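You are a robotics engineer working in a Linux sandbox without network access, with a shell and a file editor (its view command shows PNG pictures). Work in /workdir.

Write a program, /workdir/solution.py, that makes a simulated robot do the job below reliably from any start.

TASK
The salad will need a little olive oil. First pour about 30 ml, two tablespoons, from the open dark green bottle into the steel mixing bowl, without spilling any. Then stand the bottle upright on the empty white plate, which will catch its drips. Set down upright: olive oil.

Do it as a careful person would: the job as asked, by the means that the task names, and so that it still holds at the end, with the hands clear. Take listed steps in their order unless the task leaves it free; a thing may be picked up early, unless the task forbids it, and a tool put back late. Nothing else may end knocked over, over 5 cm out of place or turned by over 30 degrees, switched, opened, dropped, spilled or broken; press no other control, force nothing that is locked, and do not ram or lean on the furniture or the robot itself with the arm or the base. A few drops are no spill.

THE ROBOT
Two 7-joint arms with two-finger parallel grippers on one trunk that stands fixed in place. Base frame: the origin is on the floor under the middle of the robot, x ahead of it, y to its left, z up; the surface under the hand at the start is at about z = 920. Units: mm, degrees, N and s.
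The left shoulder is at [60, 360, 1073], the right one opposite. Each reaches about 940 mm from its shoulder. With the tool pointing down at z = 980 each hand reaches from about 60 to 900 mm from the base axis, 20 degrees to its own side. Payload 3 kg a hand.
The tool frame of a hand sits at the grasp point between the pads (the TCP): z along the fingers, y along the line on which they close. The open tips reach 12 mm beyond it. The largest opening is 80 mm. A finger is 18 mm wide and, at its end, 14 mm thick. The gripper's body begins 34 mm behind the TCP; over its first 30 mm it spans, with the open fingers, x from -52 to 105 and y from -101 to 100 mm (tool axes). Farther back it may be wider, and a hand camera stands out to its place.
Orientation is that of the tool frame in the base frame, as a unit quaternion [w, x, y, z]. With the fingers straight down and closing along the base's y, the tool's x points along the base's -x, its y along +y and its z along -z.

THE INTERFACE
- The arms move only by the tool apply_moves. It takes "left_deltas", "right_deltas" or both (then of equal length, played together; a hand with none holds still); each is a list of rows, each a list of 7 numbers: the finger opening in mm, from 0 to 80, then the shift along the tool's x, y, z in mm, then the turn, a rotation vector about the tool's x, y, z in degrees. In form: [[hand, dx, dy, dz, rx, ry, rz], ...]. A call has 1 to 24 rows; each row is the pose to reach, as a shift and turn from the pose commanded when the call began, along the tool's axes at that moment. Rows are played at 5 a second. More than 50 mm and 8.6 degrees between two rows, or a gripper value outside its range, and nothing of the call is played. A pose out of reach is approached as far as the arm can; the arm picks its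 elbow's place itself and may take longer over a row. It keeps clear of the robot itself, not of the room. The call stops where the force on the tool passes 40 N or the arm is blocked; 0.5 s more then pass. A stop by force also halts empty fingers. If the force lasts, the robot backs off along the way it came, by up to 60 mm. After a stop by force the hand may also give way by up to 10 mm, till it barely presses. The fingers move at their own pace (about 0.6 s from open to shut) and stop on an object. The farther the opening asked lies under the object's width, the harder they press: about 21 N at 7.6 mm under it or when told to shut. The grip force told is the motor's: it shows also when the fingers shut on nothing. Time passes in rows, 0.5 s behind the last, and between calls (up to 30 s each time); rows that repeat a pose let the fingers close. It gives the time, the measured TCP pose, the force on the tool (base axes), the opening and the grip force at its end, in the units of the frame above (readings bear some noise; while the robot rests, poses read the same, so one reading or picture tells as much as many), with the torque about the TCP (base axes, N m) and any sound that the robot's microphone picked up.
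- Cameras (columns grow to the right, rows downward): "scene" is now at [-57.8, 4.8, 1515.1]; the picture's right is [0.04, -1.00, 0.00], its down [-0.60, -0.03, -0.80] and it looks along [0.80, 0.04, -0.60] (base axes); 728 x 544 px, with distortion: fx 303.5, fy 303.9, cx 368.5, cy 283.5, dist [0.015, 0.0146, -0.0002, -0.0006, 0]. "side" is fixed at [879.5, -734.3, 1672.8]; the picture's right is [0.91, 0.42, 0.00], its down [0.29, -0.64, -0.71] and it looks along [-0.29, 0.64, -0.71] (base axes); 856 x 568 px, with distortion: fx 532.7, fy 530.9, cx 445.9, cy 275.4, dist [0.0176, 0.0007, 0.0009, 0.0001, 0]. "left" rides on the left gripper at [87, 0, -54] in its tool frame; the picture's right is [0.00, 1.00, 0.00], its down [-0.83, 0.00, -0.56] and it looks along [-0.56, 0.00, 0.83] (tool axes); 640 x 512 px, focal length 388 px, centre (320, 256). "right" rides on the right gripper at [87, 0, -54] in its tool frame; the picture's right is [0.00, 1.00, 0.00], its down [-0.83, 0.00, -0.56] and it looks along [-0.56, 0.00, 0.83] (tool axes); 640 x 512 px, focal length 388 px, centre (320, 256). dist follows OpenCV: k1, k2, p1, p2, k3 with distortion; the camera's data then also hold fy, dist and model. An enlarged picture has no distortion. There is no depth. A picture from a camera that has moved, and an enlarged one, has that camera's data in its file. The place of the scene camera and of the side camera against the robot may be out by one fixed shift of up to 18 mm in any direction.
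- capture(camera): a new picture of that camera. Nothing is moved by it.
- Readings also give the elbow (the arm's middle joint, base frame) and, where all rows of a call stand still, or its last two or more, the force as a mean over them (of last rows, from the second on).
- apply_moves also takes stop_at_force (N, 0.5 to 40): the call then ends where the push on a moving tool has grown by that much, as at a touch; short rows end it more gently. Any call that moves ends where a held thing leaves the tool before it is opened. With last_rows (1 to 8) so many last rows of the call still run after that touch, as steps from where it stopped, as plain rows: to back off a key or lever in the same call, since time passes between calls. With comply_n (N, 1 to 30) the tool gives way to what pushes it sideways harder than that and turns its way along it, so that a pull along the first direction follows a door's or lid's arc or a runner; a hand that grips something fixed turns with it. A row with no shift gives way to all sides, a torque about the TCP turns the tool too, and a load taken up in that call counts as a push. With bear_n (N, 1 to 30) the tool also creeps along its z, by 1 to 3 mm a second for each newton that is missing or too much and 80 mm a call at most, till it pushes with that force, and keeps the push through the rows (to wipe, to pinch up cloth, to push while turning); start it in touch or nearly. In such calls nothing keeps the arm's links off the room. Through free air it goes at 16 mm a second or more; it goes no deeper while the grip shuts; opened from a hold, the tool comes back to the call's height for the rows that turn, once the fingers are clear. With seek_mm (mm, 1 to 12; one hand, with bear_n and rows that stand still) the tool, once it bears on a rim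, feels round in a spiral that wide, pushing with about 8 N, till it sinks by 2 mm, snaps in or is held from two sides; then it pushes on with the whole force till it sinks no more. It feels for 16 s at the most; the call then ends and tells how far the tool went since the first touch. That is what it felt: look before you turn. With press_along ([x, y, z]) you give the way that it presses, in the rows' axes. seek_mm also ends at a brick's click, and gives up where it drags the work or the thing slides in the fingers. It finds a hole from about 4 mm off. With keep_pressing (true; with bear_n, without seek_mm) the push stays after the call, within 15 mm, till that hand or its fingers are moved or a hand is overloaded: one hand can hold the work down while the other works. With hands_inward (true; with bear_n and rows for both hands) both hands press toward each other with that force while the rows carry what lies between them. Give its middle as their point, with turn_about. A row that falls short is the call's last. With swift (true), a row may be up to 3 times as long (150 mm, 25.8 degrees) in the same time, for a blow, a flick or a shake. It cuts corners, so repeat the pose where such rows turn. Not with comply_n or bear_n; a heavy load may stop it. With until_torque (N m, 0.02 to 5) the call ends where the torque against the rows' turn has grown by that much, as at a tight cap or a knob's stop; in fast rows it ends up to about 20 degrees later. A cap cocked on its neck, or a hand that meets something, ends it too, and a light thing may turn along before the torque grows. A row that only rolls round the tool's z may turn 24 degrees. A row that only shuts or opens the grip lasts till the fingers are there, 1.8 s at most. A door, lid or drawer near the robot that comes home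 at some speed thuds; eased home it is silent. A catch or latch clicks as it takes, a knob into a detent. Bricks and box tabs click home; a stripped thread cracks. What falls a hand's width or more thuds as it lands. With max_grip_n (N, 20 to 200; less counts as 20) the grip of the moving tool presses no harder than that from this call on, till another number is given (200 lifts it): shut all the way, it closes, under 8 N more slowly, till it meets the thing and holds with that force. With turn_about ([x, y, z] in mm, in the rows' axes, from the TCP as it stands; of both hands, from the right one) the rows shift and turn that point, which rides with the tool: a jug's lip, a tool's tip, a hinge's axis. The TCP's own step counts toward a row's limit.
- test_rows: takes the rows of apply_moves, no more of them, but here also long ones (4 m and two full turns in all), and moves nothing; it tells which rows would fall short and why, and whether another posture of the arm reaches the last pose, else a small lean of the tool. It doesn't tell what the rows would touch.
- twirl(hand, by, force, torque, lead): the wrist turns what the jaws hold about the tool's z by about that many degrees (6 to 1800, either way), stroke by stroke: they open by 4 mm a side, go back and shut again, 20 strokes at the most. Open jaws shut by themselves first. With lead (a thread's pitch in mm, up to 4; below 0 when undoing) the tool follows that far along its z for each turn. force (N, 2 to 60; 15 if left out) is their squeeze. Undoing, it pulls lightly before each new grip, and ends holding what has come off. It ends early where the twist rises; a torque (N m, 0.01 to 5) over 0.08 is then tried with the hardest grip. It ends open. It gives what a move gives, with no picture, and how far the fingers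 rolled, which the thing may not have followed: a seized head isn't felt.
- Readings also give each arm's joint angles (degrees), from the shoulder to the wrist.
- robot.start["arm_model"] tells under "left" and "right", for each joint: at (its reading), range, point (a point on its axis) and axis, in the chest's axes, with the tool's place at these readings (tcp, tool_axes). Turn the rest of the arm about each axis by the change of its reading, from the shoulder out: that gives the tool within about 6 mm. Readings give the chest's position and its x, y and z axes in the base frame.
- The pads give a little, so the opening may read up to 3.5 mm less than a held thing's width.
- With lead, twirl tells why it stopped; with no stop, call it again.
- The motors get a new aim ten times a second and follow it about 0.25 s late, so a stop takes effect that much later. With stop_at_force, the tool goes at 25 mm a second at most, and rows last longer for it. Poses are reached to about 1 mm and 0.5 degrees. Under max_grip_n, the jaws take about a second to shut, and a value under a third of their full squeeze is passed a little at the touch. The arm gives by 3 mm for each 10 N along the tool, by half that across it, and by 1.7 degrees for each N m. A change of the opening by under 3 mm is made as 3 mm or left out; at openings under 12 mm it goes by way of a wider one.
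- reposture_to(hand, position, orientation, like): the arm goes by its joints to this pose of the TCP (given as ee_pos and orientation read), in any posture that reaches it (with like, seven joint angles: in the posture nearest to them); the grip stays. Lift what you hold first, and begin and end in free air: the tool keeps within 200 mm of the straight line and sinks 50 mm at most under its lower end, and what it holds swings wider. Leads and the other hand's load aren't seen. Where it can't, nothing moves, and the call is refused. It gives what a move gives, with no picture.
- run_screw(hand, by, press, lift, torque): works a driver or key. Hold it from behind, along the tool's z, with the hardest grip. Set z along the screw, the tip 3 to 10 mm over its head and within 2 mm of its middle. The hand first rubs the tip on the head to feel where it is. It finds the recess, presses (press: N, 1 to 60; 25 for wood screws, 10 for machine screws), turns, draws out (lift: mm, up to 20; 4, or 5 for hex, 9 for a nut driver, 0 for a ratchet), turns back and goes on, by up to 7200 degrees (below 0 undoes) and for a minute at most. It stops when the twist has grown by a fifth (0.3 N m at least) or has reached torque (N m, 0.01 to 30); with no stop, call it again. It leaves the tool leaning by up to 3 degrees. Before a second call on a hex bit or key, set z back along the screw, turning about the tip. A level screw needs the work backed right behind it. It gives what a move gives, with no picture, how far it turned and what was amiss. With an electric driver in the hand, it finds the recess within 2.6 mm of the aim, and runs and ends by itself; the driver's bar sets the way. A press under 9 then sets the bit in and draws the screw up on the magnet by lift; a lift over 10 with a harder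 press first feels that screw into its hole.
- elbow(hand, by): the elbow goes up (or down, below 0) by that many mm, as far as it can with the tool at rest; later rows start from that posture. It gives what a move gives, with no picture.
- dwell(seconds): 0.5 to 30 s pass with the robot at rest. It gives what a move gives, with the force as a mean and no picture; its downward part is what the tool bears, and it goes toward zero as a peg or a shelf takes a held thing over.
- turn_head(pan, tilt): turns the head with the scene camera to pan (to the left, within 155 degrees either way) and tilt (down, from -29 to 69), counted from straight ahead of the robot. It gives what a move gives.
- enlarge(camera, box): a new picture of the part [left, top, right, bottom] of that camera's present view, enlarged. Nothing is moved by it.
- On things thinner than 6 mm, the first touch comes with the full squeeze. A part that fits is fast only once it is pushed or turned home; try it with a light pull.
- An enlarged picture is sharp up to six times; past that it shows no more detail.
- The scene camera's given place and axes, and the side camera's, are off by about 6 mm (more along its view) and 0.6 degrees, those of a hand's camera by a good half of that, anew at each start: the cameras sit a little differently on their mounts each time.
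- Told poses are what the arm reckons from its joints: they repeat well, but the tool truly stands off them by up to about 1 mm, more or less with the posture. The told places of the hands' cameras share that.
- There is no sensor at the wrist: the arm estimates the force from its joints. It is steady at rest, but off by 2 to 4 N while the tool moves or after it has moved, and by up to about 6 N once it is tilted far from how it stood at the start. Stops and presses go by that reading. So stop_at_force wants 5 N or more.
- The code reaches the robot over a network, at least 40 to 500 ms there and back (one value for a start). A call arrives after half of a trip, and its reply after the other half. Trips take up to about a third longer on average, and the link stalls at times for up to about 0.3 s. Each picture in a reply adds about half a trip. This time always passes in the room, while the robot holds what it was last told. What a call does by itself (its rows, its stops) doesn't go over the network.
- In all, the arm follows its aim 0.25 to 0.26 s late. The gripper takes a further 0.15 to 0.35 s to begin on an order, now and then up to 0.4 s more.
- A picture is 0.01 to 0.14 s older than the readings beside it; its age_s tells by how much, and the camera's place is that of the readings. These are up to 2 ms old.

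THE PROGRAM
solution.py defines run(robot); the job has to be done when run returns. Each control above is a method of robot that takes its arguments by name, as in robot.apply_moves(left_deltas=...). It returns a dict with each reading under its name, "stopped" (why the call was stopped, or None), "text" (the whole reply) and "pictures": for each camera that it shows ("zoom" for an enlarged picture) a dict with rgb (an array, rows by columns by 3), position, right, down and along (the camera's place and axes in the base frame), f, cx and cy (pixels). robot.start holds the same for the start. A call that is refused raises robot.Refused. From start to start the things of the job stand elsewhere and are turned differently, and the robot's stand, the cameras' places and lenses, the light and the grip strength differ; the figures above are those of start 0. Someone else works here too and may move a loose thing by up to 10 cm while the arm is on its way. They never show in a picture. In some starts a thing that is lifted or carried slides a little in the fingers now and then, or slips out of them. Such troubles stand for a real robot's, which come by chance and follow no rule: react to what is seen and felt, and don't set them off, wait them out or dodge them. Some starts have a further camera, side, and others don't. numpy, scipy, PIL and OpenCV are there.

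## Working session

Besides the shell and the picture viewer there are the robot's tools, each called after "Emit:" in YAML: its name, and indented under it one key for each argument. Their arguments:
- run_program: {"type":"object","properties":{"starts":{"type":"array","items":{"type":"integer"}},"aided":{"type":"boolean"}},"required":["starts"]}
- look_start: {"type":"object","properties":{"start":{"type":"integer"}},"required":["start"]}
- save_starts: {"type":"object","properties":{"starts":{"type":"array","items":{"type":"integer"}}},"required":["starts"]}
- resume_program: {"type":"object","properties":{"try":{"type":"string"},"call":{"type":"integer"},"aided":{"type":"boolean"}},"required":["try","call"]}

Start 0 reads:
time: 0.0
left_ee_pos: [599.9, 118.6, 1258.6]
left_orientation: [0.0, 0.0, 1.0, 0.0]
left_ft_force: [0.0, 0.0, 0.0]
left_moment: [0.0, 0.0, 0.0]
left_width: 79.9
left_gripper_force: 0.0
left_joint angles: [19.1, 7.2, 5.4, 81.9, -0.7, 91.0, 24.5]
left_elbow: [172.1, 312.8, 1375.8]
right_ee_pos: [440.8, -291.0, 1324.7]
right_orientation: [0.0, 0.0, 1.0, 0.0]
right_ft_force: [0.0, 0.0, 0.0]
right_moment: [0.0, 0.0, 0.0]
right_width: 79.9
right_gripper_force: 0.1
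right_joint angles: [3.4, -26.8, 4.8, 108.0, 2.2, 98.7, 7.9]
right_elbow: [-8.9, -357.3, 1392.0]
chest position: [-0.0, 0.3, 1072.9]
chest axes: [[1.0, 0.0, 0.0], [0.0, 1.0, 0.0], [0.0, 0.0, 1.0]]
head pan, tilt: [2.6, 36.6]
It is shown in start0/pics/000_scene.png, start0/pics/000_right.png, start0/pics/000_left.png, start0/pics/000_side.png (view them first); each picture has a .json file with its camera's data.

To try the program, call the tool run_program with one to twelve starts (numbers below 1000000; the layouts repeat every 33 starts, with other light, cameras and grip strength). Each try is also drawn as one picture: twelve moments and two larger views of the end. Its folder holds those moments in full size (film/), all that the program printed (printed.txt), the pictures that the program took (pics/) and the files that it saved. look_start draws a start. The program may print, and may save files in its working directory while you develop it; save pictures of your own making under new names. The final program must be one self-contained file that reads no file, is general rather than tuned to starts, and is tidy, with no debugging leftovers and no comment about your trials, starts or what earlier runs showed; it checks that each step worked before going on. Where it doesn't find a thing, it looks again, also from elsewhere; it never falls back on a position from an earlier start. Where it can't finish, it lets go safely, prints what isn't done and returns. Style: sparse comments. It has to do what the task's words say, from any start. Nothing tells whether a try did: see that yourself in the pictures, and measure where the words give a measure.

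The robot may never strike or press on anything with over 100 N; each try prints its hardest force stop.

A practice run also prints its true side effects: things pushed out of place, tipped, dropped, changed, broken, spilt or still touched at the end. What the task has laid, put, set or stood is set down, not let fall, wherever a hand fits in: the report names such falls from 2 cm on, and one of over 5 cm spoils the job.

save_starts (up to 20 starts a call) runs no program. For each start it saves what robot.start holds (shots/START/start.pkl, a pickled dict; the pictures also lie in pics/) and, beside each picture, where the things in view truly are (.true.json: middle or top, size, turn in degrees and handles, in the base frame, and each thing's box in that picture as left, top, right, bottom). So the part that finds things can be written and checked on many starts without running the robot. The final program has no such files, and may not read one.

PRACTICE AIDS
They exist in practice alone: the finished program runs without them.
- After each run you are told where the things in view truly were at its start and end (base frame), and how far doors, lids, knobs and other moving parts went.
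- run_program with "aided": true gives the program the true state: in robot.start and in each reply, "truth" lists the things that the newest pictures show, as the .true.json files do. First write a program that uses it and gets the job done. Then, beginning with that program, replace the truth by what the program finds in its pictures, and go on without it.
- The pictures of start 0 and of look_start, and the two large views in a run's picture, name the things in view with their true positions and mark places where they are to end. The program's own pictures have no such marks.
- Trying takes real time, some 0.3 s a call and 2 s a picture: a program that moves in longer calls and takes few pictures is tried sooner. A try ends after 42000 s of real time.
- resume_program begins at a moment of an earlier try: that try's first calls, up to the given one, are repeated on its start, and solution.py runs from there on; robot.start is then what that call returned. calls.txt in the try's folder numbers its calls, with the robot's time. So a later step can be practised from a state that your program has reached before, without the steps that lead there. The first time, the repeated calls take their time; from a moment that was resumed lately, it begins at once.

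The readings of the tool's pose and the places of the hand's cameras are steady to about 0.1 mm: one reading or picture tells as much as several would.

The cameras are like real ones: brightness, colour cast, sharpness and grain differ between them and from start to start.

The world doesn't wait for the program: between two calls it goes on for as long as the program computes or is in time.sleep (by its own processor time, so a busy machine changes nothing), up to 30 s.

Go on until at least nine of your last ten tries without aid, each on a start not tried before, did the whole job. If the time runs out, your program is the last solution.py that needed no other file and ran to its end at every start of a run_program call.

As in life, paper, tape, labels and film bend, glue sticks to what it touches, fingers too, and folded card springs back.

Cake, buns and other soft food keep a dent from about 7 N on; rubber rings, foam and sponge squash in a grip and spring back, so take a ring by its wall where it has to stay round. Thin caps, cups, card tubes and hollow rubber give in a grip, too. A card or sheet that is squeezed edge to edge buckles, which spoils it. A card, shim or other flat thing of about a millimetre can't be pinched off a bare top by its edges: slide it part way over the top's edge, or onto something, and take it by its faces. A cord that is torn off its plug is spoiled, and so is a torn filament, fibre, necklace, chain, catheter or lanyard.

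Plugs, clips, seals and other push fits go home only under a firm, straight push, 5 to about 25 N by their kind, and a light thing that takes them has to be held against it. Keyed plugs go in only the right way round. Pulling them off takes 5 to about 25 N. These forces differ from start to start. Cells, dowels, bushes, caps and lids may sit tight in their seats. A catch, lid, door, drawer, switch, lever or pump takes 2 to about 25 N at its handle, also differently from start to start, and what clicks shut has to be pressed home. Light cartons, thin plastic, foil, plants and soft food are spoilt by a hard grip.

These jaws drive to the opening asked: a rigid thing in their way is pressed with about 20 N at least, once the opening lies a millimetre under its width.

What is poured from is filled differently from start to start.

```bash
cd /workdir; ls -laR . | head -50; cat start0/pics/*.json; nproc; free -g; python3 -V; pip list 2>/dev/null
```

```text
.:
total 16
drwxr-xr-x  4 agent agent 4096 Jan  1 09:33 .
drwxr-xr-x 22 root  root  4096 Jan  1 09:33 ..
drwxr-xr-x  2 agent agent 4096 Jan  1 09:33 pics
drwxr-xr-x  3 agent agent 4096 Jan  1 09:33 start0

./pics:
total 8
drwxr-xr-x 2 agent agent 4096 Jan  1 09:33 .
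drwxr-xr-x 4 agent agent 4096 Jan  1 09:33 ..

./start0:
total 12
drwxr-xr-x 3 agent agent 4096 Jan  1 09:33 .
drwxr-xr-x 4 agent agent 4096 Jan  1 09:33 ..
drwxr-xr-x 2 agent agent 4096 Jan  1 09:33 pics

./start0/pics:
total 2092
drwxr-xr-x 2 agent agent   4096 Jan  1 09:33 .
drwxr-xr-x 3 agent agent   4096 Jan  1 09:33 ..
-rw-r--r-- 1 agent agent    195 Jan  1  1970 000_left.json
-rw-r--r-- 1 agent agent 417856 Jan  1  1970 000_left.png
-rw-r--r-- 1 agent agent    196 Jan  1  1970 000_right.json
-rw-r--r-- 1 agent agent 469735 Jan  1  1970 000_right.png
-rw-r--r-- 1 agent agent    270 Jan  1  1970 000_scene.json
-rw-r--r-- 1 agent agent 519543 Jan  1  1970 000_scene.png
-rw-r--r-- 1 agent agent    272 Jan  1  1970 000_side.json
-rw-r--r-- 1 agent agent 701392 Jan  1  1970 000_side.png
{"position": [513.2, 118.6, 1313.6], "right": [0.0006, 1.0, -0.0005], "down": [0.8262, -0.0002, 0.5634], "along": [0.5634, -0.0007, -0.8262], "f": 388.2, "cx": 320.0, "cy": 256.0, "age_s": 0.037}{"position": [355.1, -290.8, 1378.3], "right": [-0.0004, 1.0, -0.0006], "down": [0.8263, 0.0007, 0.5632], "along": [0.5632, -0.0002, -0.8263], "f": 388.2, "cx": 320.0, "cy": 256.0, "age_s": 0.053}{"position": [-57.8, 4.8, 1515.1], "right": [0.045, -0.999, 0.0], "down": [-0.5963, -0.0268, -0.8023], "along": [0.8015, 0.0361, -0.5969], "f": 303.5, "cx": 368.5, "cy": 283.5, "fy": 303.9, "dist": [0.015, 0.0146, -0.0002, -0.0006, 0], "model": "radial", "age_s": 0.043}{"position": [879.5, -734.3, 1672.8], "right": [0.9098, 0.4151, 0.0], "down": [0.2939, -0.6441, -0.7062], "along": [-0.2932, 0.6425, -0.708], "f": 532.7, "cx": 445.9, "cy": 275.4, "fy": 530.9, "dist": [0.0176, 0.0007, 0.0009, 0.0001, 0], "model": "radial", "age_s": 0.052}2
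               total        used        free      shared  buff/cache   available
Mem:               3           0           3           0           0           3
Swap:              0           0           0
Python 3.13.15
```

View /workdir/start0/pics/000_scene.png

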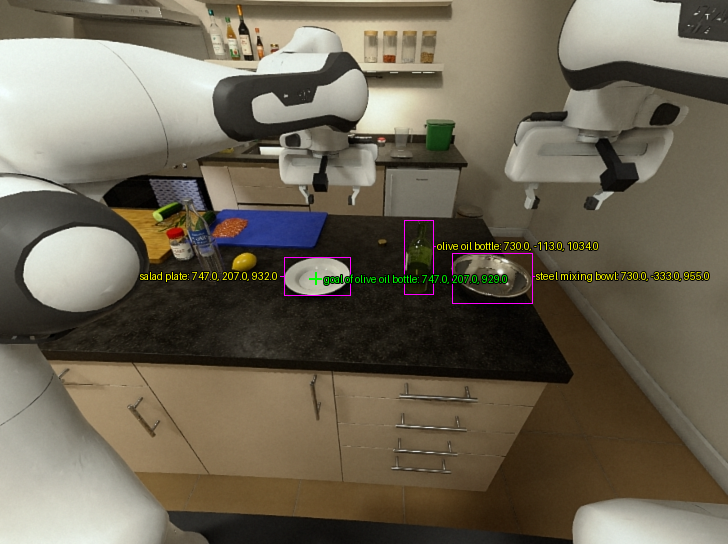

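View /workdir/start0/pics/000_right.png

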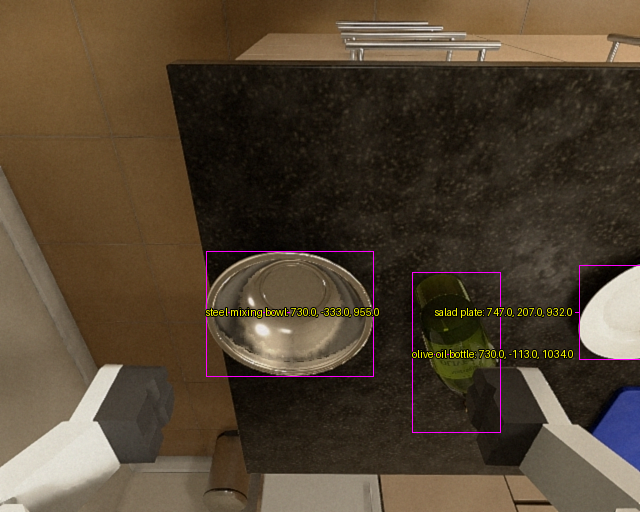

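View /workdir/start0/pics/000_left.png

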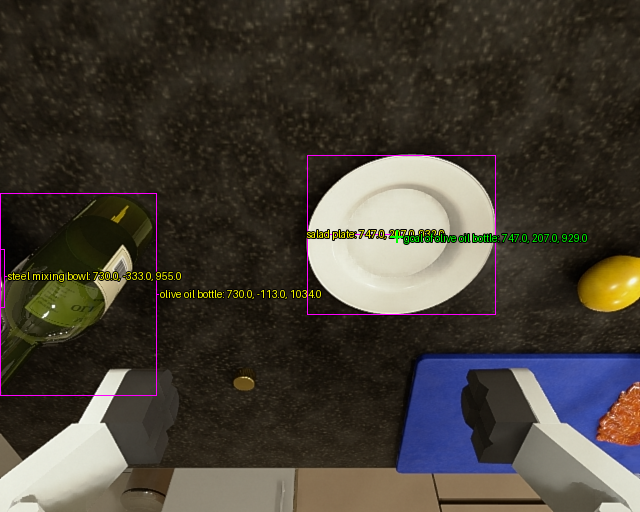

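View /workdir/start0/pics/000_side.png

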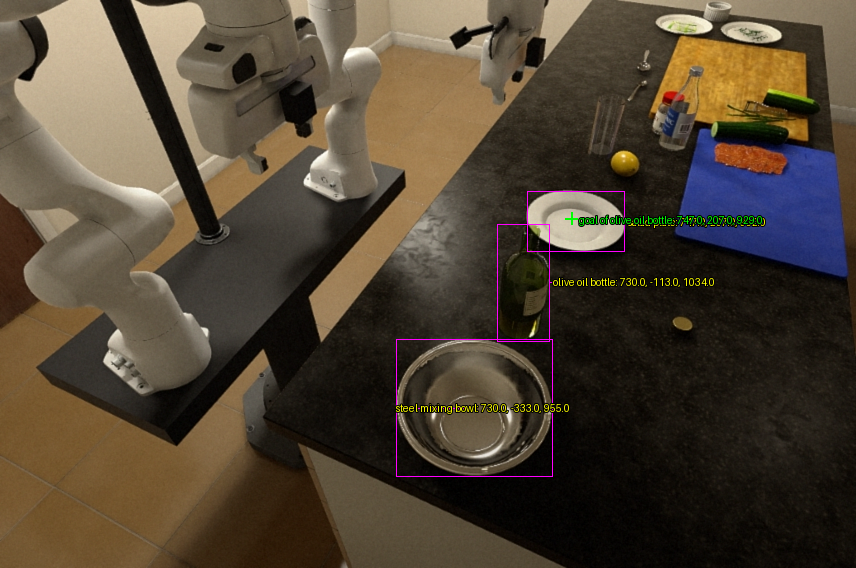

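Emit:
save_starts:
  starts: [0,1,2,3,4,5,6,7,8,9,10,11,12,13,14,15,16,17,18,19]

```text
shots/0: start.pkl, pics/000_scene.true.json, pics/000_right.true.json, pics/000_left.true.json, pics/000_side.true.json
shots/1: start.pkl, pics/000_scene.true.json, pics/000_right.true.json, pics/000_left.true.json, pics/000_side.true.json
shots/2: start.pkl, pics/000_scene.true.json, pics/000_right.true.json, pics/000_left.true.json, pics/000_side.true.json
shots/3: start.pkl, pics/000_scene.true.json, pics/000_right.true.json, pics/000_left.true.json, pics/000_side.true.json
shots/4: start.pkl, pics/000_scene.true.json, pics/000_right.true.json, pics/000_left.true.json, pics/000_side.true.json
shots/5: start.pkl, pics/000_scene.true.json, pics/000_right.true.json, pics/000_left.true.json, pics/000_side.true.json
shots/6: start.pkl, pics/000_scene.true.json, pics/000_right.true.json, pics/000_left.true.json, pics/000_side.true.json
shots/7: start.pkl, pics/000_scene.true.json, pics/000_right.true.json, pics/000_left.true.json, pics/000_side.true.json
shots/8: start.pkl, pics/000_scene.true.json, pics/000_right.true.json, pics/000_left.true.json, pics/000_side.true.json
shots/9: start.pkl, pics/000_scene.true.json, pics/000_right.true.json, pics/000_left.true.json, pics/000_side.true.json
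shots/10: start.pkl, pics/000_scene.true.json, pics/000_right.true.json, pics/000_left.true.json, pics/000_side.true.json
shots/11: start.pkl, pics/000_scene.true.json, pics/000_right.true.json, pics/000_left.true.json, pics/000_side.true.json
shots/12: start.pkl, pics/000_scene.true.json, pics/000_right.true.json, pics/000_left.true.json, pics/000_side.true.json
shots/13: start.pkl, pics/000_scene.true.json, pics/000_right.true.json, pics/000_left.true.json, pics/000_side.true.json
shots/14: start.pkl, pics/000_scene.true.json, pics/000_right.true.json, pics/000_left.true.json, pics/000_side.true.json
shots/15: start.pkl, pics/000_scene.true.json, pics/000_right.true.json, pics/000_left.true.json, pics/000_side.true.json
shots/16: start.pkl, pics/000_scene.true.json, pics/000_right.true.json, pics/000_left.true.json, pics/000_side.true.json
shots/17: start.pkl, pics/000_scene.true.json, pics/000_right.true.json, pics/000_left.true.json, pics/000_side.true.json
shots/18: start.pkl, pics/000_scene.true.json, pics/000_right.true.json, pics/000_left.true.json, pics/000_side.true.json
shots/19: start.pkl, pics/000_scene.true.json, pics/000_right.true.json, pics/000_left.true.json, pics/000_side.true.json
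```

```bash
cd /workdir; ls -R shots/0; cat shots/0/pics/000_scene.true.json; echo; python3 -c "
import pickle
d=pickle.load(open('shots/0/start.pkl','rb'))
for k,v in d.items():
    if k=='pictures':
        for c,p in v.items(): print(c,{a:(b if a!='rgb' else b.shape) for a,b in p.items()})
    else: print(k,repr(v))
"; python3 -c "import cv2,scipy,numpy;print(cv2.__version__,scipy.__version__,numpy.__version__)"; python3 -c "import matplotlib; print(matplotlib.__version__)"
```

```text
shots/0:
pics
start.pkl

shots/0/pics:
000_left.json
000_left.png
000_left.true.json
000_right.json
000_right.png
000_right.true.json
000_scene.json
000_scene.png
000_scene.true.json
000_side.json
000_side.png
000_side.true.json
{"time_s": 0.0, "things": [{"name": "olive oil bottle", "centre": [730.0, -113.0, 1034.0], "size": [78.0, 78.0, 228.0], "yaw": 112.0, "tilt": 0, "foot_top_z": [920.0, 1148.0], "box": [404, 220, 433, 294]}, {"name": "steel mixing bowl", "centre": [730.0, -333.0, 955.0], "size": [231.0, 228.0, 70.0], "yaw": -4.0, "tilt": 0, "foot_top_z": [920.0, 990.0], "box": [452, 253, 532, 303]}, {"name": "salad plate", "centre": [747.0, 207.0, 932.0], "size": [210.0, 207.0, 25.0], "yaw": -71.0, "tilt": 0, "foot_top_z": [920.0, 945.0], "box": [284, 257, 350, 295]}]}
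stopped None
text 'time: 0.0\nleft_ee_pos: [599.9, 118.6, 1258.6]\nleft_orientation: [0.0, 0.0, 1.0, 0.0]\nleft_ft_force: [0.0, 0.0, 0.0]\nleft_moment: [0.0, 0.0, 0.0]\nleft_width: 79.9\nleft_gripper_force: 0.0\nleft_joint angles: [19.1, 7.2, 5.4, 81.9, -0.7, 91.0, 24.5]\nleft_elbow: [172.1, 312.8, 1375.8]\nright_ee_pos: [440.8, -291.0, 1324.7]\nright_orientation: [0.0, 0.0, 1.0, 0.0]\nright_ft_force: [0.0, 0.0, 0.0]\nright_moment: [0.0, 0.0, 0.0]\nright_width: 79.9\nright_gripper_force: 0.1\nright_joint angles: [3.4, -26.8, 4.8, 108.0, 2.2, 98.7, 7.9]\nright_elbow: [-8.9, -357.3, 1392.0]\nchest position: [-0.0, 0.3, 1072.9]\nchest axes: [[1.0, 0.0, 0.0], [0.0, 1.0, 0.0], [0.0, 0.0, 1.0]]\nhead pan, tilt: [2.6, 36.6]'
time 0.0
left_ee_pos [599.9, 118.6, 1258.6]
left_orientation [0.0, 0.0, 1.0, 0.0]
left_ft_force [0.0, 0.0, 0.0]
left_moment [0.0, 0.0, 0.0]
left_width 79.9
left_gripper_force 0.0
left_joint angles [19.1, 7.2, 5.4, 81.9, -0.7, 91.0, 24.5]
left_elbow [172.1, 312.8, 1375.8]
right_ee_pos [440.8, -291.0, 1324.7]
right_orientation [0.0, 0.0, 1.0, 0.0]
right_ft_force [0.0, 0.0, 0.0]
right_moment [0.0, 0.0, 0.0]
right_width 79.9
right_gripper_force 0.1
right_joint angles [3.4, -26.8, 4.8, 108.0, 2.2, 98.7, 7.9]
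right_elbow [-8.9, -357.3, 1392.0]
chest position [-0.0, 0.3, 1072.9]
chest axes [[1.0, 0.0, 0.0], [0.0, 1.0, 0.0], [0.0, 0.0, 1.0]]
head pan, tilt [2.6, 36.6]
scene {'position': array([ -57.8,    4.8, 1515.1]), 'right': array([ 0.045, -0.999,  0.   ]), 'down': array([-0.5963, -0.0268, -0.8023]), 'along': array([ 0.8015,  0.0361, -0.5969]), 'f': 303.5, 'cx': 368.5, 'cy': 283.5, 'fy': 303.9, 'dist': array([ 0.015 ,  0.0146, -0.0002, -0.0006,  0.    ]), 'model': 'radial', 'age_s': 0.043, 'rgb': (544, 728, 3)}
right {'position': array([ 355.1, -290.8, 1378.3]), 'right': array([-4.e-04,  1.e+00, -6.e-04]), 'down': array([8.263e-01, 7.000e-04, 5.632e-01]), 'along': array([ 5.632e-01, -2.000e-04, -8.263e-01]), 'f': 388.2, 'cx': 320.0, 'cy': 256.0, 'age_s': 0.053, 'rgb': (512, 640, 3)}
left {'position': array([ 513.2,  118.6, 1313.6]), 'right': array([ 6.e-04,  1.e+00, -5.e-04]), 'down': array([ 8.262e-01, -2.000e-04,  5.634e-01]), 'along': array([ 5.634e-01, -7.000e-04, -8.262e-01]), 'f': 388.2, 'cx': 320.0, 'cy': 256.0, 'age_s': 0.037, 'rgb': (512, 640, 3)}
side {'position': array([ 879.5, -734.3, 1672.8]), 'right': array([0.9098, 0.4151, 0.    ]), 'down': array([ 0.2939, -0.6441, -0.7062]), 'along': array([-0.2932,  0.6425, -0.708 ]), 'f': 532.7, 'cx': 445.9, 'cy': 275.4, 'fy': 530.9, 'dist': array([0.0176, 0.0007, 0.0009, 0.0001, 0.    ]), 'model': 'radial', 'age_s': 0.052, 'rgb': (568, 856, 3)}
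arm_model {'left': {'at': [19.15, 7.15, 5.42, 81.86, -0.67, 91.03, 24.53], 'range': [[-164.0, 164.0], [-99.0, 99.0], [-164.0, 164.0], [6.0, 174.0], [-164.0, 164.0], [-33.0, 179.0], [-209.0, 119.0]], 'point': [[60.0, 360.0, 0.0], [60.0, 360.0, 0.0], [97.2, 347.1, 313.5], [171.6, 313.0, 303.3], [520.0, 155.2, 392.7], [520.0, 155.2, 392.7], [600.0, 118.7, 285.6]], 'axis': [[0.0, 0.0, -1.0], [0.328, 0.9447, 0.0], [-0.1176, 0.0408, -0.9922], [0.4151, 0.9097, -0.0118], [-0.9097, 0.4148, -0.0179], [0.4149, 0.9099, 0.0], [0.0002, 0.0, 1.0]], 'slides': [False, False, False, False, False, False, False], 'tcp': [600.0, 118.7, 185.6], 'tool_axes': [[-1.0, -0.0003, 0.0002], [-0.0003, 1.0, 0.0], [-0.0002, 0.0, -1.0]]}, 'right': {'at': [3.38, -26.81, 4.78, 108.03, 2.18, 98.72, 7.94], 'range': [[-164.0, 164.0], [-99.0, 99.0], [-164.0, 164.0], [6.0, 174.0], [-164.0, 164.0], [-33.0, 179.0], [-209.0, 119.0]], 'point': [[60.0, -360.0, 0.0], [60.0, -360.0, 0.0], [-82.3, -368.4, 282.0], [-9.4, -357.2, 319.1], [353.7, -303.2, 458.7], [353.7, -303.2, 458.7], [440.8, -291.0, 351.6]], 'axis': [[0.0, 0.0, 1.0], [-0.0589, 0.9983, 0.0], [-0.4502, -0.0266, 0.8925], [-0.133, 0.9904, -0.0376], [0.9789, 0.1372, 0.1512], [-0.1387, 0.9903, 0.0], [-0.0005, -0.0001, -1.0]], 'slides': [False, False, False, False, False, False, False], 'tcp': [440.8, -291.0, 251.6], 'tool_axes': [[-1.0, -0.0006, 0.0005], [-0.0006, 1.0, -0.0001], [-0.0005, -0.0001, -1.0]]}}
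4.12.0 1.16.1 2.3.5Traceback (most recent call last):
  File "<string>", line 1, in <module>
    import matplotlib; print(matplotlib.__version__)
    ^^^^^^^^^^^^^^^^^
ModuleNotFoundError: No module named 'matplotlib'
```

```bash
cd /workdir; python3 -c "
import pickle,json,glob
for s in range(20):
    d=pickle.load(open(f'shots/{s}/start.pkl','rb'))
    print(s,d['left_ee_pos'],d['right_ee_pos'],d.get('chest position'),d.get('head pan, tilt'),list(d['pictures']))
    seen={}
    for f in glob.glob(f'shots/{s}/pics/*.true.json'):
        t=json.load(open(f))
        for o in (t if isinstance(t,list) else t.get('things',[])):
            seen[o['name']]={k:v for k,v in o.items() if k not in('box','name')}
    for k,v in sorted(seen.items()): print('    ',k,v)
"
```

```text
0 [599.9, 118.6, 1258.6] [440.8, -291.0, 1324.7] [-0.0, 0.3, 1072.9] [2.6, 36.6] ['scene', 'right', 'left', 'side']
     olive oil bottle {'centre': [730.0, -113.0, 1034.0], 'size': [78.0, 78.0, 228.0], 'yaw': 112.0, 'tilt': 0, 'foot_top_z': [920.0, 1148.0]}
     salad plate {'centre': [747.0, 207.0, 932.0], 'size': [210.0, 207.0, 25.0], 'yaw': -71.0, 'tilt': 0, 'foot_top_z': [920.0, 945.0]}
     steel mixing bowl {'centre': [730.0, -333.0, 955.0], 'size': [231.0, 228.0, 70.0], 'yaw': -4.0, 'tilt': 0, 'foot_top_z': [920.0, 990.0]}
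1 [449.0, 259.3, 1292.6] [652.2, -194.2, 1225.8] [0.0, 0.2, 1073.1] [5.2, 39.4] ['scene', 'right', 'left', 'side']
     olive oil bottle {'centre': [698.0, 102.0, 1034.0], 'size': [78.0, 78.0, 228.0], 'yaw': -101.0, 'tilt': 0, 'foot_top_z': [920.0, 1148.0]}
     salad plate {'centre': [449.0, 255.0, 932.0], 'size': [210.0, 207.0, 25.0], 'yaw': 179.0, 'tilt': 0, 'foot_top_z': [920.0, 945.0]}
     steel mixing bowl {'centre': [884.0, -183.0, 955.0], 'size': [231.0, 228.0, 70.0], 'yaw': -145.0, 'tilt': 0, 'foot_top_z': [920.0, 990.0]}
     top end island unit drawer {'centre': [607.0, -110.0, 788.0], 'handles': [[362.0, -110.0, 806.0]], 'moves': 'slides', 'axis': [-1.0, 0.0, 0.0], 'now': 0.0, 'shut_open': [0.0, 475.0]}
2 [559.0, 212.5, 1237.0] [637.4, -266.7, 1239.1] [-0.1, -0.1, 1073.2] [5.0, 38.1] ['scene', 'right', 'left', 'side']
     lemon {'centre': [800.0, 420.0, 948.0], 'size': [84.0, 58.0, 57.0], 'yaw': -50.0, 'tilt': 0, 'foot_top_z': [920.0, 977.0]}
     olive oil bottle {'centre': [692.0, -5.0, 1034.0], 'size': [78.0, 78.0, 228.0], 'yaw': 97.0, 'tilt': 0, 'foot_top_z': [920.0, 1148.0]}
     salad plate {'centre': [517.0, 245.0, 932.0], 'size': [210.0, 207.0, 25.0], 'yaw': -82.0, 'tilt': 0, 'foot_top_z': [920.0, 945.0]}
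     steel mixing bowl {'centre': [773.0, -260.0, 955.0], 'size': [231.0, 228.0, 70.0], 'yaw': -130.0, 'tilt': 0, 'foot_top_z': [920.0, 990.0]}
     tall glass {'centre': [730.0, 485.0, 995.0], 'size': [64.0, 62.0, 150.0], 'yaw': -90.0, 'tilt': 0, 'foot_top_z': [920.0, 1070.0]}
3 [602.9, 141.7, 1234.2] [497.7, -231.7, 1289.1] [0.1, 0.0, 1073.0] [-9.7, 38.9] ['scene', 'right', 'left', 'side']
     lemon {'centre': [800.0, 420.0, 948.0], 'size': [84.0, 58.0, 57.0], 'yaw': -50.0, 'tilt': 0, 'foot_top_z': [920.0, 977.0]}
     olive oil bottle {'centre': [872.0, 10.0, 1034.0], 'size': [78.0, 78.0, 228.0], 'yaw': 108.0, 'tilt': 0, 'foot_top_z': [920.0, 1148.0]}
     salad plate {'centre': [617.0, 74.0, 932.0], 'size': [210.0, 207.0, 25.0], 'yaw': 69.0, 'tilt': 0, 'foot_top_z': [920.0, 945.0]}
     steel mixing bowl {'centre': [753.0, -356.0, 955.0], 'size': [231.0, 228.0, 70.0], 'yaw': -80.0, 'tilt': 0, 'foot_top_z': [920.0, 990.0]}
     tall glass {'centre': [730.0, 485.0, 995.0], 'size': [64.0, 62.0, 150.0], 'yaw': -90.0, 'tilt': 0, 'foot_top_z': [920.0, 1070.0]}
4 [492.3, 186.0, 1299.5] [502.6, -261.9, 1239.5] [-0.2, -0.2, 1073.0] [-10.8, 46.1] ['scene', 'right', 'left', 'side']
     olive oil bottle {'centre': [710.0, -47.0, 1034.0], 'size': [78.0, 78.0, 228.0], 'yaw': -97.0, 'tilt': 0, 'foot_top_z': [920.0, 1148.0]}
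     salad plate {'centre': [559.0, 169.0, 932.0], 'size': [210.0, 207.0, 25.0], 'yaw': -112.0, 'tilt': 0, 'foot_top_z': [920.0, 945.0]}
     steel mixing bowl {'centre': [702.0, -360.0, 955.0], 'size': [231.0, 228.0, 70.0], 'yaw': 79.0, 'tilt': 0, 'foot_top_z': [920.0, 990.0]}
5 [609.1, 248.1, 1238.7] [474.4, -225.9, 1222.4] [0.0, -0.2, 1073.0] [0.8, 40.7] ['scene', 'right', 'left', 'side']
     lemon {'centre': [800.0, 470.0, 948.0], 'size': [84.0, 58.0, 57.0], 'yaw': -50.0, 'tilt': 0, 'foot_top_z': [920.0, 977.0]}
     olive oil bottle {'centre': [838.0, 41.0, 1034.0], 'size': [78.0, 78.0, 228.0], 'yaw': -87.0, 'tilt': 0, 'foot_top_z': [920.0, 1148.0]}
     salad plate {'centre': [520.0, 182.0, 932.0], 'size': [210.0, 207.0, 25.0], 'yaw': 104.0, 'tilt': 0, 'foot_top_z': [920.0, 945.0]}
     steel mixing bowl {'centre': [685.0, -214.0, 955.0], 'size': [231.0, 228.0, 70.0], 'yaw': -106.0, 'tilt': 0, 'foot_top_z': [920.0, 990.0]}
     tall glass {'centre': [730.0, 535.0, 995.0], 'size': [64.0, 62.0, 150.0], 'yaw': -90.0, 'tilt': 0, 'foot_top_z': [920.0, 1070.0]}
6 [578.1, 296.2, 1303.9] [498.3, -206.4, 1258.9] [0.1, 0.0, 1072.9] [-0.4, 26.9] ['scene', 'right', 'left', 'side']
     olive oil bottle {'centre': [860.0, 39.0, 1034.0], 'size': [78.0, 78.0, 228.0], 'yaw': 177.0, 'tilt': 0, 'foot_top_z': [920.0, 1148.0]}
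     salad plate {'centre': [624.0, 270.0, 932.0], 'size': [210.0, 207.0, 25.0], 'yaw': -87.0, 'tilt': 0, 'foot_top_z': [920.0, 945.0]}
     steel mixing bowl {'centre': [847.0, -283.0, 955.0], 'size': [231.0, 228.0, 70.0], 'yaw': 175.0, 'tilt': 0, 'foot_top_z': [920.0, 990.0]}
     tall glass {'centre': [730.0, 535.0, 995.0], 'size': [64.0, 62.0, 150.0], 'yaw': -90.0, 'tilt': 0, 'foot_top_z': [920.0, 1070.0]}
7 [649.5, 257.8, 1249.9] [577.4, -302.1, 1328.8] [0.0, 0.1, 1073.1] [-5.7, 40.9] ['scene', 'right', 'left', 'side']
     lemon {'centre': [850.0, 420.0, 948.0], 'size': [84.0, 58.0, 57.0], 'yaw': -50.0, 'tilt': 0, 'foot_top_z': [920.0, 977.0]}
     olive oil bottle {'centre': [856.0, 2.0, 1034.0], 'size': [78.0, 78.0, 228.0], 'yaw': 172.0, 'tilt': 0, 'foot_top_z': [920.0, 1148.0]}
     salad plate {'centre': [570.0, 71.0, 932.0], 'size': [210.0, 207.0, 25.0], 'yaw': 24.0, 'tilt': 0, 'foot_top_z': [920.0, 945.0]}
     steel mixing bowl {'centre': [835.0, -341.0, 955.0], 'size': [231.0, 228.0, 70.0], 'yaw': 52.0, 'tilt': 0, 'foot_top_z': [920.0, 990.0]}
     tall glass {'centre': [780.0, 485.0, 995.0], 'size': [64.0, 62.0, 150.0], 'yaw': -90.0, 'tilt': 0, 'foot_top_z': [920.0, 1070.0]}
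8 [532.5, 360.3, 1268.2] [583.0, -213.4, 1254.7] [-0.1, -0.1, 1073.0] [5.3, 43.6] ['scene', 'right', 'left', 'side']
     lemon {'centre': [800.0, 520.0, 948.0], 'size': [84.0, 58.0, 57.0], 'yaw': -50.0, 'tilt': 0, 'foot_top_z': [920.0, 977.0]}
     olive oil bottle {'centre': [692.0, 144.0, 1034.0], 'size': [78.0, 78.0, 228.0], 'yaw': -68.0, 'tilt': 0, 'foot_top_z': [920.0, 1148.0]}
     salad plate {'centre': [507.0, 293.0, 932.0], 'size': [210.0, 207.0, 25.0], 'yaw': -97.0, 'tilt': 0, 'foot_top_z': [920.0, 945.0]}
     steel mixing bowl {'centre': [836.0, -146.0, 955.0], 'size': [231.0, 228.0, 70.0], 'yaw': -81.0, 'tilt': 0, 'foot_top_z': [920.0, 990.0]}
     tall glass {'centre': [730.0, 585.0, 995.0], 'size': [64.0, 62.0, 150.0], 'yaw': -90.0, 'tilt': 0, 'foot_top_z': [920.0, 1070.0]}
9 [518.5, 205.7, 1248.5] [532.2, -272.6, 1265.8] [-0.0, -0.0, 1073.0] [-6.5, 44.3] ['scene', 'right', 'left', 'side']
     olive oil bottle {'centre': [865.0, -2.0, 1034.0], 'size': [78.0, 78.0, 228.0], 'yaw': -8.0, 'tilt': 0, 'foot_top_z': [920.0, 1148.0]}
     salad plate {'centre': [481.0, 73.0, 932.0], 'size': [210.0, 207.0, 25.0], 'yaw': -107.0, 'tilt': 0, 'foot_top_z': [920.0, 945.0]}
     steel mixing bowl {'centre': [791.0, -195.0, 955.0], 'size': [231.0, 228.0, 70.0], 'yaw': -81.0, 'tilt': 0, 'foot_top_z': [920.0, 990.0]}
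10 [594.1, 191.7, 1237.0] [576.0, -193.6, 1311.2] [-0.1, -0.0, 1073.2] [10.3, 28.4] ['scene', 'right', 'left', 'side']
     olive oil bottle {'centre': [789.0, -10.0, 1034.0], 'size': [78.0, 78.0, 228.0], 'yaw': -86.0, 'tilt': 0, 'foot_top_z': [920.0, 1148.0]}
     salad plate {'centre': [700.0, 228.0, 932.0], 'size': [210.0, 207.0, 25.0], 'yaw': -86.0, 'tilt': 0, 'foot_top_z': [920.0, 945.0]}
     steel mixing bowl {'centre': [889.0, -221.0, 955.0], 'size': [231.0, 228.0, 70.0], 'yaw': 5.0, 'tilt': 0, 'foot_top_z': [920.0, 990.0]}
11 [554.4, 78.0, 1272.0] [452.3, -286.3, 1229.2] [0.0, -0.1, 1073.2] [-14.3, 42.2] ['scene', 'right', 'left', 'side']
     olive oil bottle {'centre': [827.0, -39.0, 1034.0], 'size': [78.0, 78.0, 228.0], 'yaw': -26.0, 'tilt': 0, 'foot_top_z': [920.0, 1148.0]}
     salad plate {'centre': [468.0, 17.0, 932.0], 'size': [210.0, 207.0, 25.0], 'yaw': -169.0, 'tilt': 0, 'foot_top_z': [920.0, 945.0]}
     steel mixing bowl {'centre': [691.0, -300.0, 955.0], 'size': [231.0, 228.0, 70.0], 'yaw': -28.0, 'tilt': 0, 'foot_top_z': [920.0, 990.0]}
12 [561.7, 132.5, 1265.9] [553.4, -248.5, 1233.1] [-0.2, -0.1, 1073.1] [-4.9, 38.2] ['scene', 'right', 'left', 'side']
     olive oil bottle {'centre': [673.0, -91.0, 1034.0], 'size': [78.0, 78.0, 228.0], 'yaw': -44.0, 'tilt': 0, 'foot_top_z': [920.0, 1148.0]}
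     salad plate {'centre': [650.0, 198.0, 932.0], 'size': [210.0, 207.0, 25.0], 'yaw': -95.0, 'tilt': 0, 'foot_top_z': [920.0, 945.0]}
     steel mixing bowl {'centre': [805.0, -322.0, 955.0], 'size': [231.0, 228.0, 70.0], 'yaw': 31.0, 'tilt': 0, 'foot_top_z': [920.0, 990.0]}
13 [536.9, 320.3, 1295.4] [549.4, -152.8, 1297.8] [-0.0, 0.1, 1073.0] [1.5, 31.7] ['scene', 'right', 'left', 'side']
     lemon {'centre': [750.0, 470.0, 948.0], 'size': [84.0, 58.0, 57.0], 'yaw': -50.0, 'tilt': 0, 'foot_top_z': [920.0, 977.0]}
     olive oil bottle {'centre': [801.0, 144.0, 1034.0], 'size': [78.0, 78.0, 228.0], 'yaw': -69.0, 'tilt': 0, 'foot_top_z': [920.0, 1148.0]}
     salad plate {'centre': [553.0, 372.0, 932.0], 'size': [210.0, 207.0, 25.0], 'yaw': -9.0, 'tilt': 0, 'foot_top_z': [920.0, 945.0]}
     steel mixing bowl {'centre': [642.0, -296.0, 955.0], 'size': [231.0, 228.0, 70.0], 'yaw': -69.0, 'tilt': 0, 'foot_top_z': [920.0, 990.0]}
     tall glass {'centre': [680.0, 535.0, 995.0], 'size': [64.0, 62.0, 150.0], 'yaw': -90.0, 'tilt': 0, 'foot_top_z': [920.0, 1070.0]}
14 [463.0, 232.0, 1309.2] [590.6, -290.2, 1315.0] [-0.1, 0.1, 1072.8] [1.6, 44.7] ['scene', 'right', 'left', 'side']
     olive oil bottle {'centre': [749.0, 47.0, 1034.0], 'size': [78.0, 78.0, 228.0], 'yaw': -92.0, 'tilt': 0, 'foot_top_z': [920.0, 1148.0]}
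     salad plate {'centre': [485.0, 247.0, 932.0], 'size': [210.0, 207.0, 25.0], 'yaw': -48.0, 'tilt': 0, 'foot_top_z': [920.0, 945.0]}
     steel mixing bowl {'centre': [710.0, -347.0, 955.0], 'size': [231.0, 228.0, 70.0], 'yaw': 37.0, 'tilt': 0, 'foot_top_z': [920.0, 990.0]}
15 [582.7, 366.9, 1296.2] [607.0, -195.2, 1247.3] [0.0, -0.1, 1072.9] [0.6, 40.5] ['scene', 'right', 'left', 'side']
     lemon {'centre': [750.0, 520.0, 948.0], 'size': [84.0, 58.0, 57.0], 'yaw': -50.0, 'tilt': 0, 'foot_top_z': [920.0, 977.0]}
     olive oil bottle {'centre': [654.0, 50.0, 1034.0], 'size': [78.0, 78.0, 228.0], 'yaw': 174.0, 'tilt': 0, 'foot_top_z': [920.0, 1148.0]}
     salad plate {'centre': [584.0, 308.0, 932.0], 'size': [210.0, 207.0, 25.0], 'yaw': -90.0, 'tilt': 0, 'foot_top_z': [920.0, 945.0]}
     steel mixing bowl {'centre': [738.0, -216.0, 955.0], 'size': [231.0, 228.0, 70.0], 'yaw': -12.0, 'tilt': 0, 'foot_top_z': [920.0, 990.0]}
     tall glass {'centre': [680.0, 585.0, 995.0], 'size': [64.0, 62.0, 150.0], 'yaw': -90.0, 'tilt': 0, 'foot_top_z': [920.0, 1070.0]}
16 [619.8, 216.5, 1281.5] [473.8, -223.4, 1239.6] [-0.2, -0.3, 1072.9] [0.0, 45.8] ['scene', 'right', 'left', 'side']
     olive oil bottle {'centre': [727.0, 5.0, 1034.0], 'size': [78.0, 78.0, 228.0], 'yaw': 43.0, 'tilt': 0, 'foot_top_z': [920.0, 1148.0]}
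     salad plate {'centre': [563.0, 314.0, 932.0], 'size': [210.0, 207.0, 25.0], 'yaw': -56.0, 'tilt': 0, 'foot_top_z': [920.0, 945.0]}
     steel mixing bowl {'centre': [678.0, -310.0, 955.0], 'size': [231.0, 228.0, 70.0], 'yaw': -108.0, 'tilt': 0, 'foot_top_z': [920.0, 990.0]}
17 [532.3, 199.6, 1308.9] [487.5, -241.1, 1319.4] [-0.1, -0.1, 1073.1] [-10.4, 40.0] ['scene', 'right', 'left', 'side']
     olive oil bottle {'centre': [706.0, 9.0, 1034.0], 'size': [78.0, 78.0, 228.0], 'yaw': -174.0, 'tilt': 0, 'foot_top_z': [920.0, 1148.0]}
     salad plate {'centre': [524.0, 162.0, 932.0], 'size': [210.0, 207.0, 25.0], 'yaw': -2.0, 'tilt': 0, 'foot_top_z': [920.0, 945.0]}
     steel mixing bowl {'centre': [797.0, -261.0, 955.0], 'size': [231.0, 228.0, 70.0], 'yaw': -79.0, 'tilt': 0, 'foot_top_z': [920.0, 990.0]}
18 [472.3, 242.9, 1323.7] [641.2, -254.5, 1260.3] [0.2, -0.0, 1073.1] [-1.4, 42.0] ['scene', 'right', 'left', 'side']
     olive oil bottle {'centre': [732.0, -2.0, 1034.0], 'size': [78.0, 78.0, 228.0], 'yaw': -143.0, 'tilt': 0, 'foot_top_z': [920.0, 1148.0]}
     salad plate {'centre': [697.0, 244.0, 932.0], 'size': [210.0, 207.0, 25.0], 'yaw': -54.0, 'tilt': 0, 'foot_top_z': [920.0, 945.0]}
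     steel mixing bowl {'centre': [811.0, -254.0, 955.0], 'size': [231.0, 228.0, 70.0], 'yaw': -77.0, 'tilt': 0, 'foot_top_z': [920.0, 990.0]}
19 [475.5, 94.9, 1302.0] [489.0, -259.9, 1273.3] [-0.1, -0.1, 1073.0] [0.2, 31.5] ['scene', 'right', 'left', 'side']
     olive oil bottle {'centre': [707.0, -194.0, 1034.0], 'size': [78.0, 78.0, 228.0], 'yaw': -94.0, 'tilt': 0, 'foot_top_z': [920.0, 1148.0]}
     salad plate {'centre': [609.0, 187.0, 932.0], 'size': [210.0, 207.0, 25.0], 'yaw': 91.0, 'tilt': 0, 'foot_top_z': [920.0, 945.0]}
     steel mixing bowl {'centre': [939.0, -234.0, 955.0], 'size': [231.0, 228.0, 70.0], 'yaw': -160.0, 'tilt': 0, 'foot_top_z': [920.0, 990.0]}
```

```bash
cd /workdir; mkdir -p view; python3 -c "
import pickle,cv2,numpy as np
ims=[]
for s in range(1,13):
    d=pickle.load(open(f'shots/{s}/start.pkl','rb'))
    p=d['pictures']['scene']
    print(s,p['rgb'].shape,p['f'],p['position'],p.get('dist'),[ (c,q['rgb'].shape,q['f']) for c,q in d['pictures'].items()], d['pictures']['side']['position'])
    im=cv2.resize(p['rgb'][:,:,::-1],(660,492))
    cv2.putText(im,str(s),(5,25),0,1,(0,255,255),2)
    ims.append(im)
cv2.imwrite('view/m1.png',np.vstack([np.hstack(ims[i*3:i*3+3]) for i in range(4)]))
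"
```

```text
1 (544, 728, 3) 368.9 [ -60.6    9.4 1510.1] [ 0.015   0.0146 -0.0002 -0.0006  0.    ] [('scene', (544, 728, 3), 368.9), ('right', (512, 640, 3), 388.2), ('left', (512, 640, 3), 388.2), ('side', (568, 856, 3), 782.7)] [1454.1  235.5 1630.4]
2 (544, 728, 3) 314.9 [ -59.4    9.2 1512.5] [ 0.015   0.0146 -0.0002 -0.0006  0.    ] [('scene', (544, 728, 3), 314.9), ('right', (512, 640, 3), 388.2), ('left', (512, 640, 3), 388.2), ('side', (568, 856, 3), 782.7)] [ 891.1 1052.9 1816.5]
3 (544, 728, 3) 297.7 [ -61.2  -17.5 1511. ] [ 0.015   0.0146 -0.0002 -0.0006  0.    ] [('scene', (544, 728, 3), 297.7), ('right', (512, 640, 3), 388.2), ('left', (512, 640, 3), 388.2), ('side', (568, 856, 3), 782.7)] [1417.6 -888.3 1723.2]
4 (544, 728, 3) 292.5 [ -68.7  -18.2 1498.4] [ 0.015   0.0146 -0.0002 -0.0006  0.    ] [('scene', (544, 728, 3), 292.5), ('right', (512, 640, 3), 388.2), ('left', (512, 640, 3), 388.2), ('side', (568, 856, 3), 712.8)] [ 871.4  407.5 1854.4]
5 (544, 728, 3) 350.6 [-6.1300e+01  1.3000e+00  1.5078e+03] [ 0.015   0.0146 -0.0002 -0.0006  0.    ] [('scene', (544, 728, 3), 350.6), ('right', (512, 640, 3), 388.2), ('left', (512, 640, 3), 388.2), ('side', (568, 856, 3), 561.0)] [1087.3 -552.2 1594.3]
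6 (544, 728, 3) 344.1 [-5.1200e+01 -9.0000e-01  1.5337e+03] [ 0.015   0.0146 -0.0002 -0.0006  0.    ] [('scene', (544, 728, 3), 344.1), ('right', (512, 640, 3), 388.2), ('left', (512, 640, 3), 388.2), ('side', (568, 856, 3), 531.3)] [ 854.2 -744.4 1700.8]
7 (544, 728, 3) 385.7 [ -62.1  -10.1 1507.4] [ 0.015   0.0146 -0.0002 -0.0006  0.    ] [('scene', (544, 728, 3), 385.7), ('right', (512, 640, 3), 388.2), ('left', (512, 640, 3), 388.2), ('side', (568, 856, 3), 503.6)] [1126.4 -707.5 1727.9]
8 (544, 728, 3) 274.5 [ -64.8    9.2 1502.5] [ 0.015   0.0146 -0.0002 -0.0006  0.    ] [('scene', (544, 728, 3), 274.5), ('right', (512, 640, 3), 388.2), ('left', (512, 640, 3), 388.2), ('side', (568, 856, 3), 782.7)] [ 969.8  737.4 1689.5]
9 (544, 728, 3) 304.8 [ -65.7  -11.2 1501.3] [ 0.015   0.0146 -0.0002 -0.0006  0.    ] [('scene', (544, 728, 3), 304.8), ('right', (512, 640, 3), 388.2), ('left', (512, 640, 3), 388.2), ('side', (568, 856, 3), 773.5)] [1337.2 -688.3 1880.3]
10 (544, 728, 3) 288.9 [ -53.8   20.1 1530.8] [ 0.015   0.0146 -0.0002 -0.0006  0.    ] [('scene', (544, 728, 3), 288.9), ('right', (512, 640, 3), 388.2), ('left', (512, 640, 3), 388.2), ('side', (568, 856, 3), 748.7)] [1117.1 -833.5 1976.2]
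11 (544, 728, 3) 365.8 [ -66.  -25. 1505.] [ 0.015   0.0146 -0.0002 -0.0006  0.    ] [('scene', (544, 728, 3), 365.8), ('right', (512, 640, 3), 388.2), ('left', (512, 640, 3), 388.2), ('side', (568, 856, 3), 547.3)] [ 848.7 -686.8 1759.8]
12 (544, 728, 3) 356.1 [ -59.5   -8.9 1512.2] [ 0.015   0.0146 -0.0002 -0.0006  0.    ] [('scene', (544, 728, 3), 356.1), ('right', (512, 640, 3), 388.2), ('left', (512, 640, 3), 388.2), ('side', (568, 856, 3), 782.7)] [1251.1  138.1 1839.3]
```

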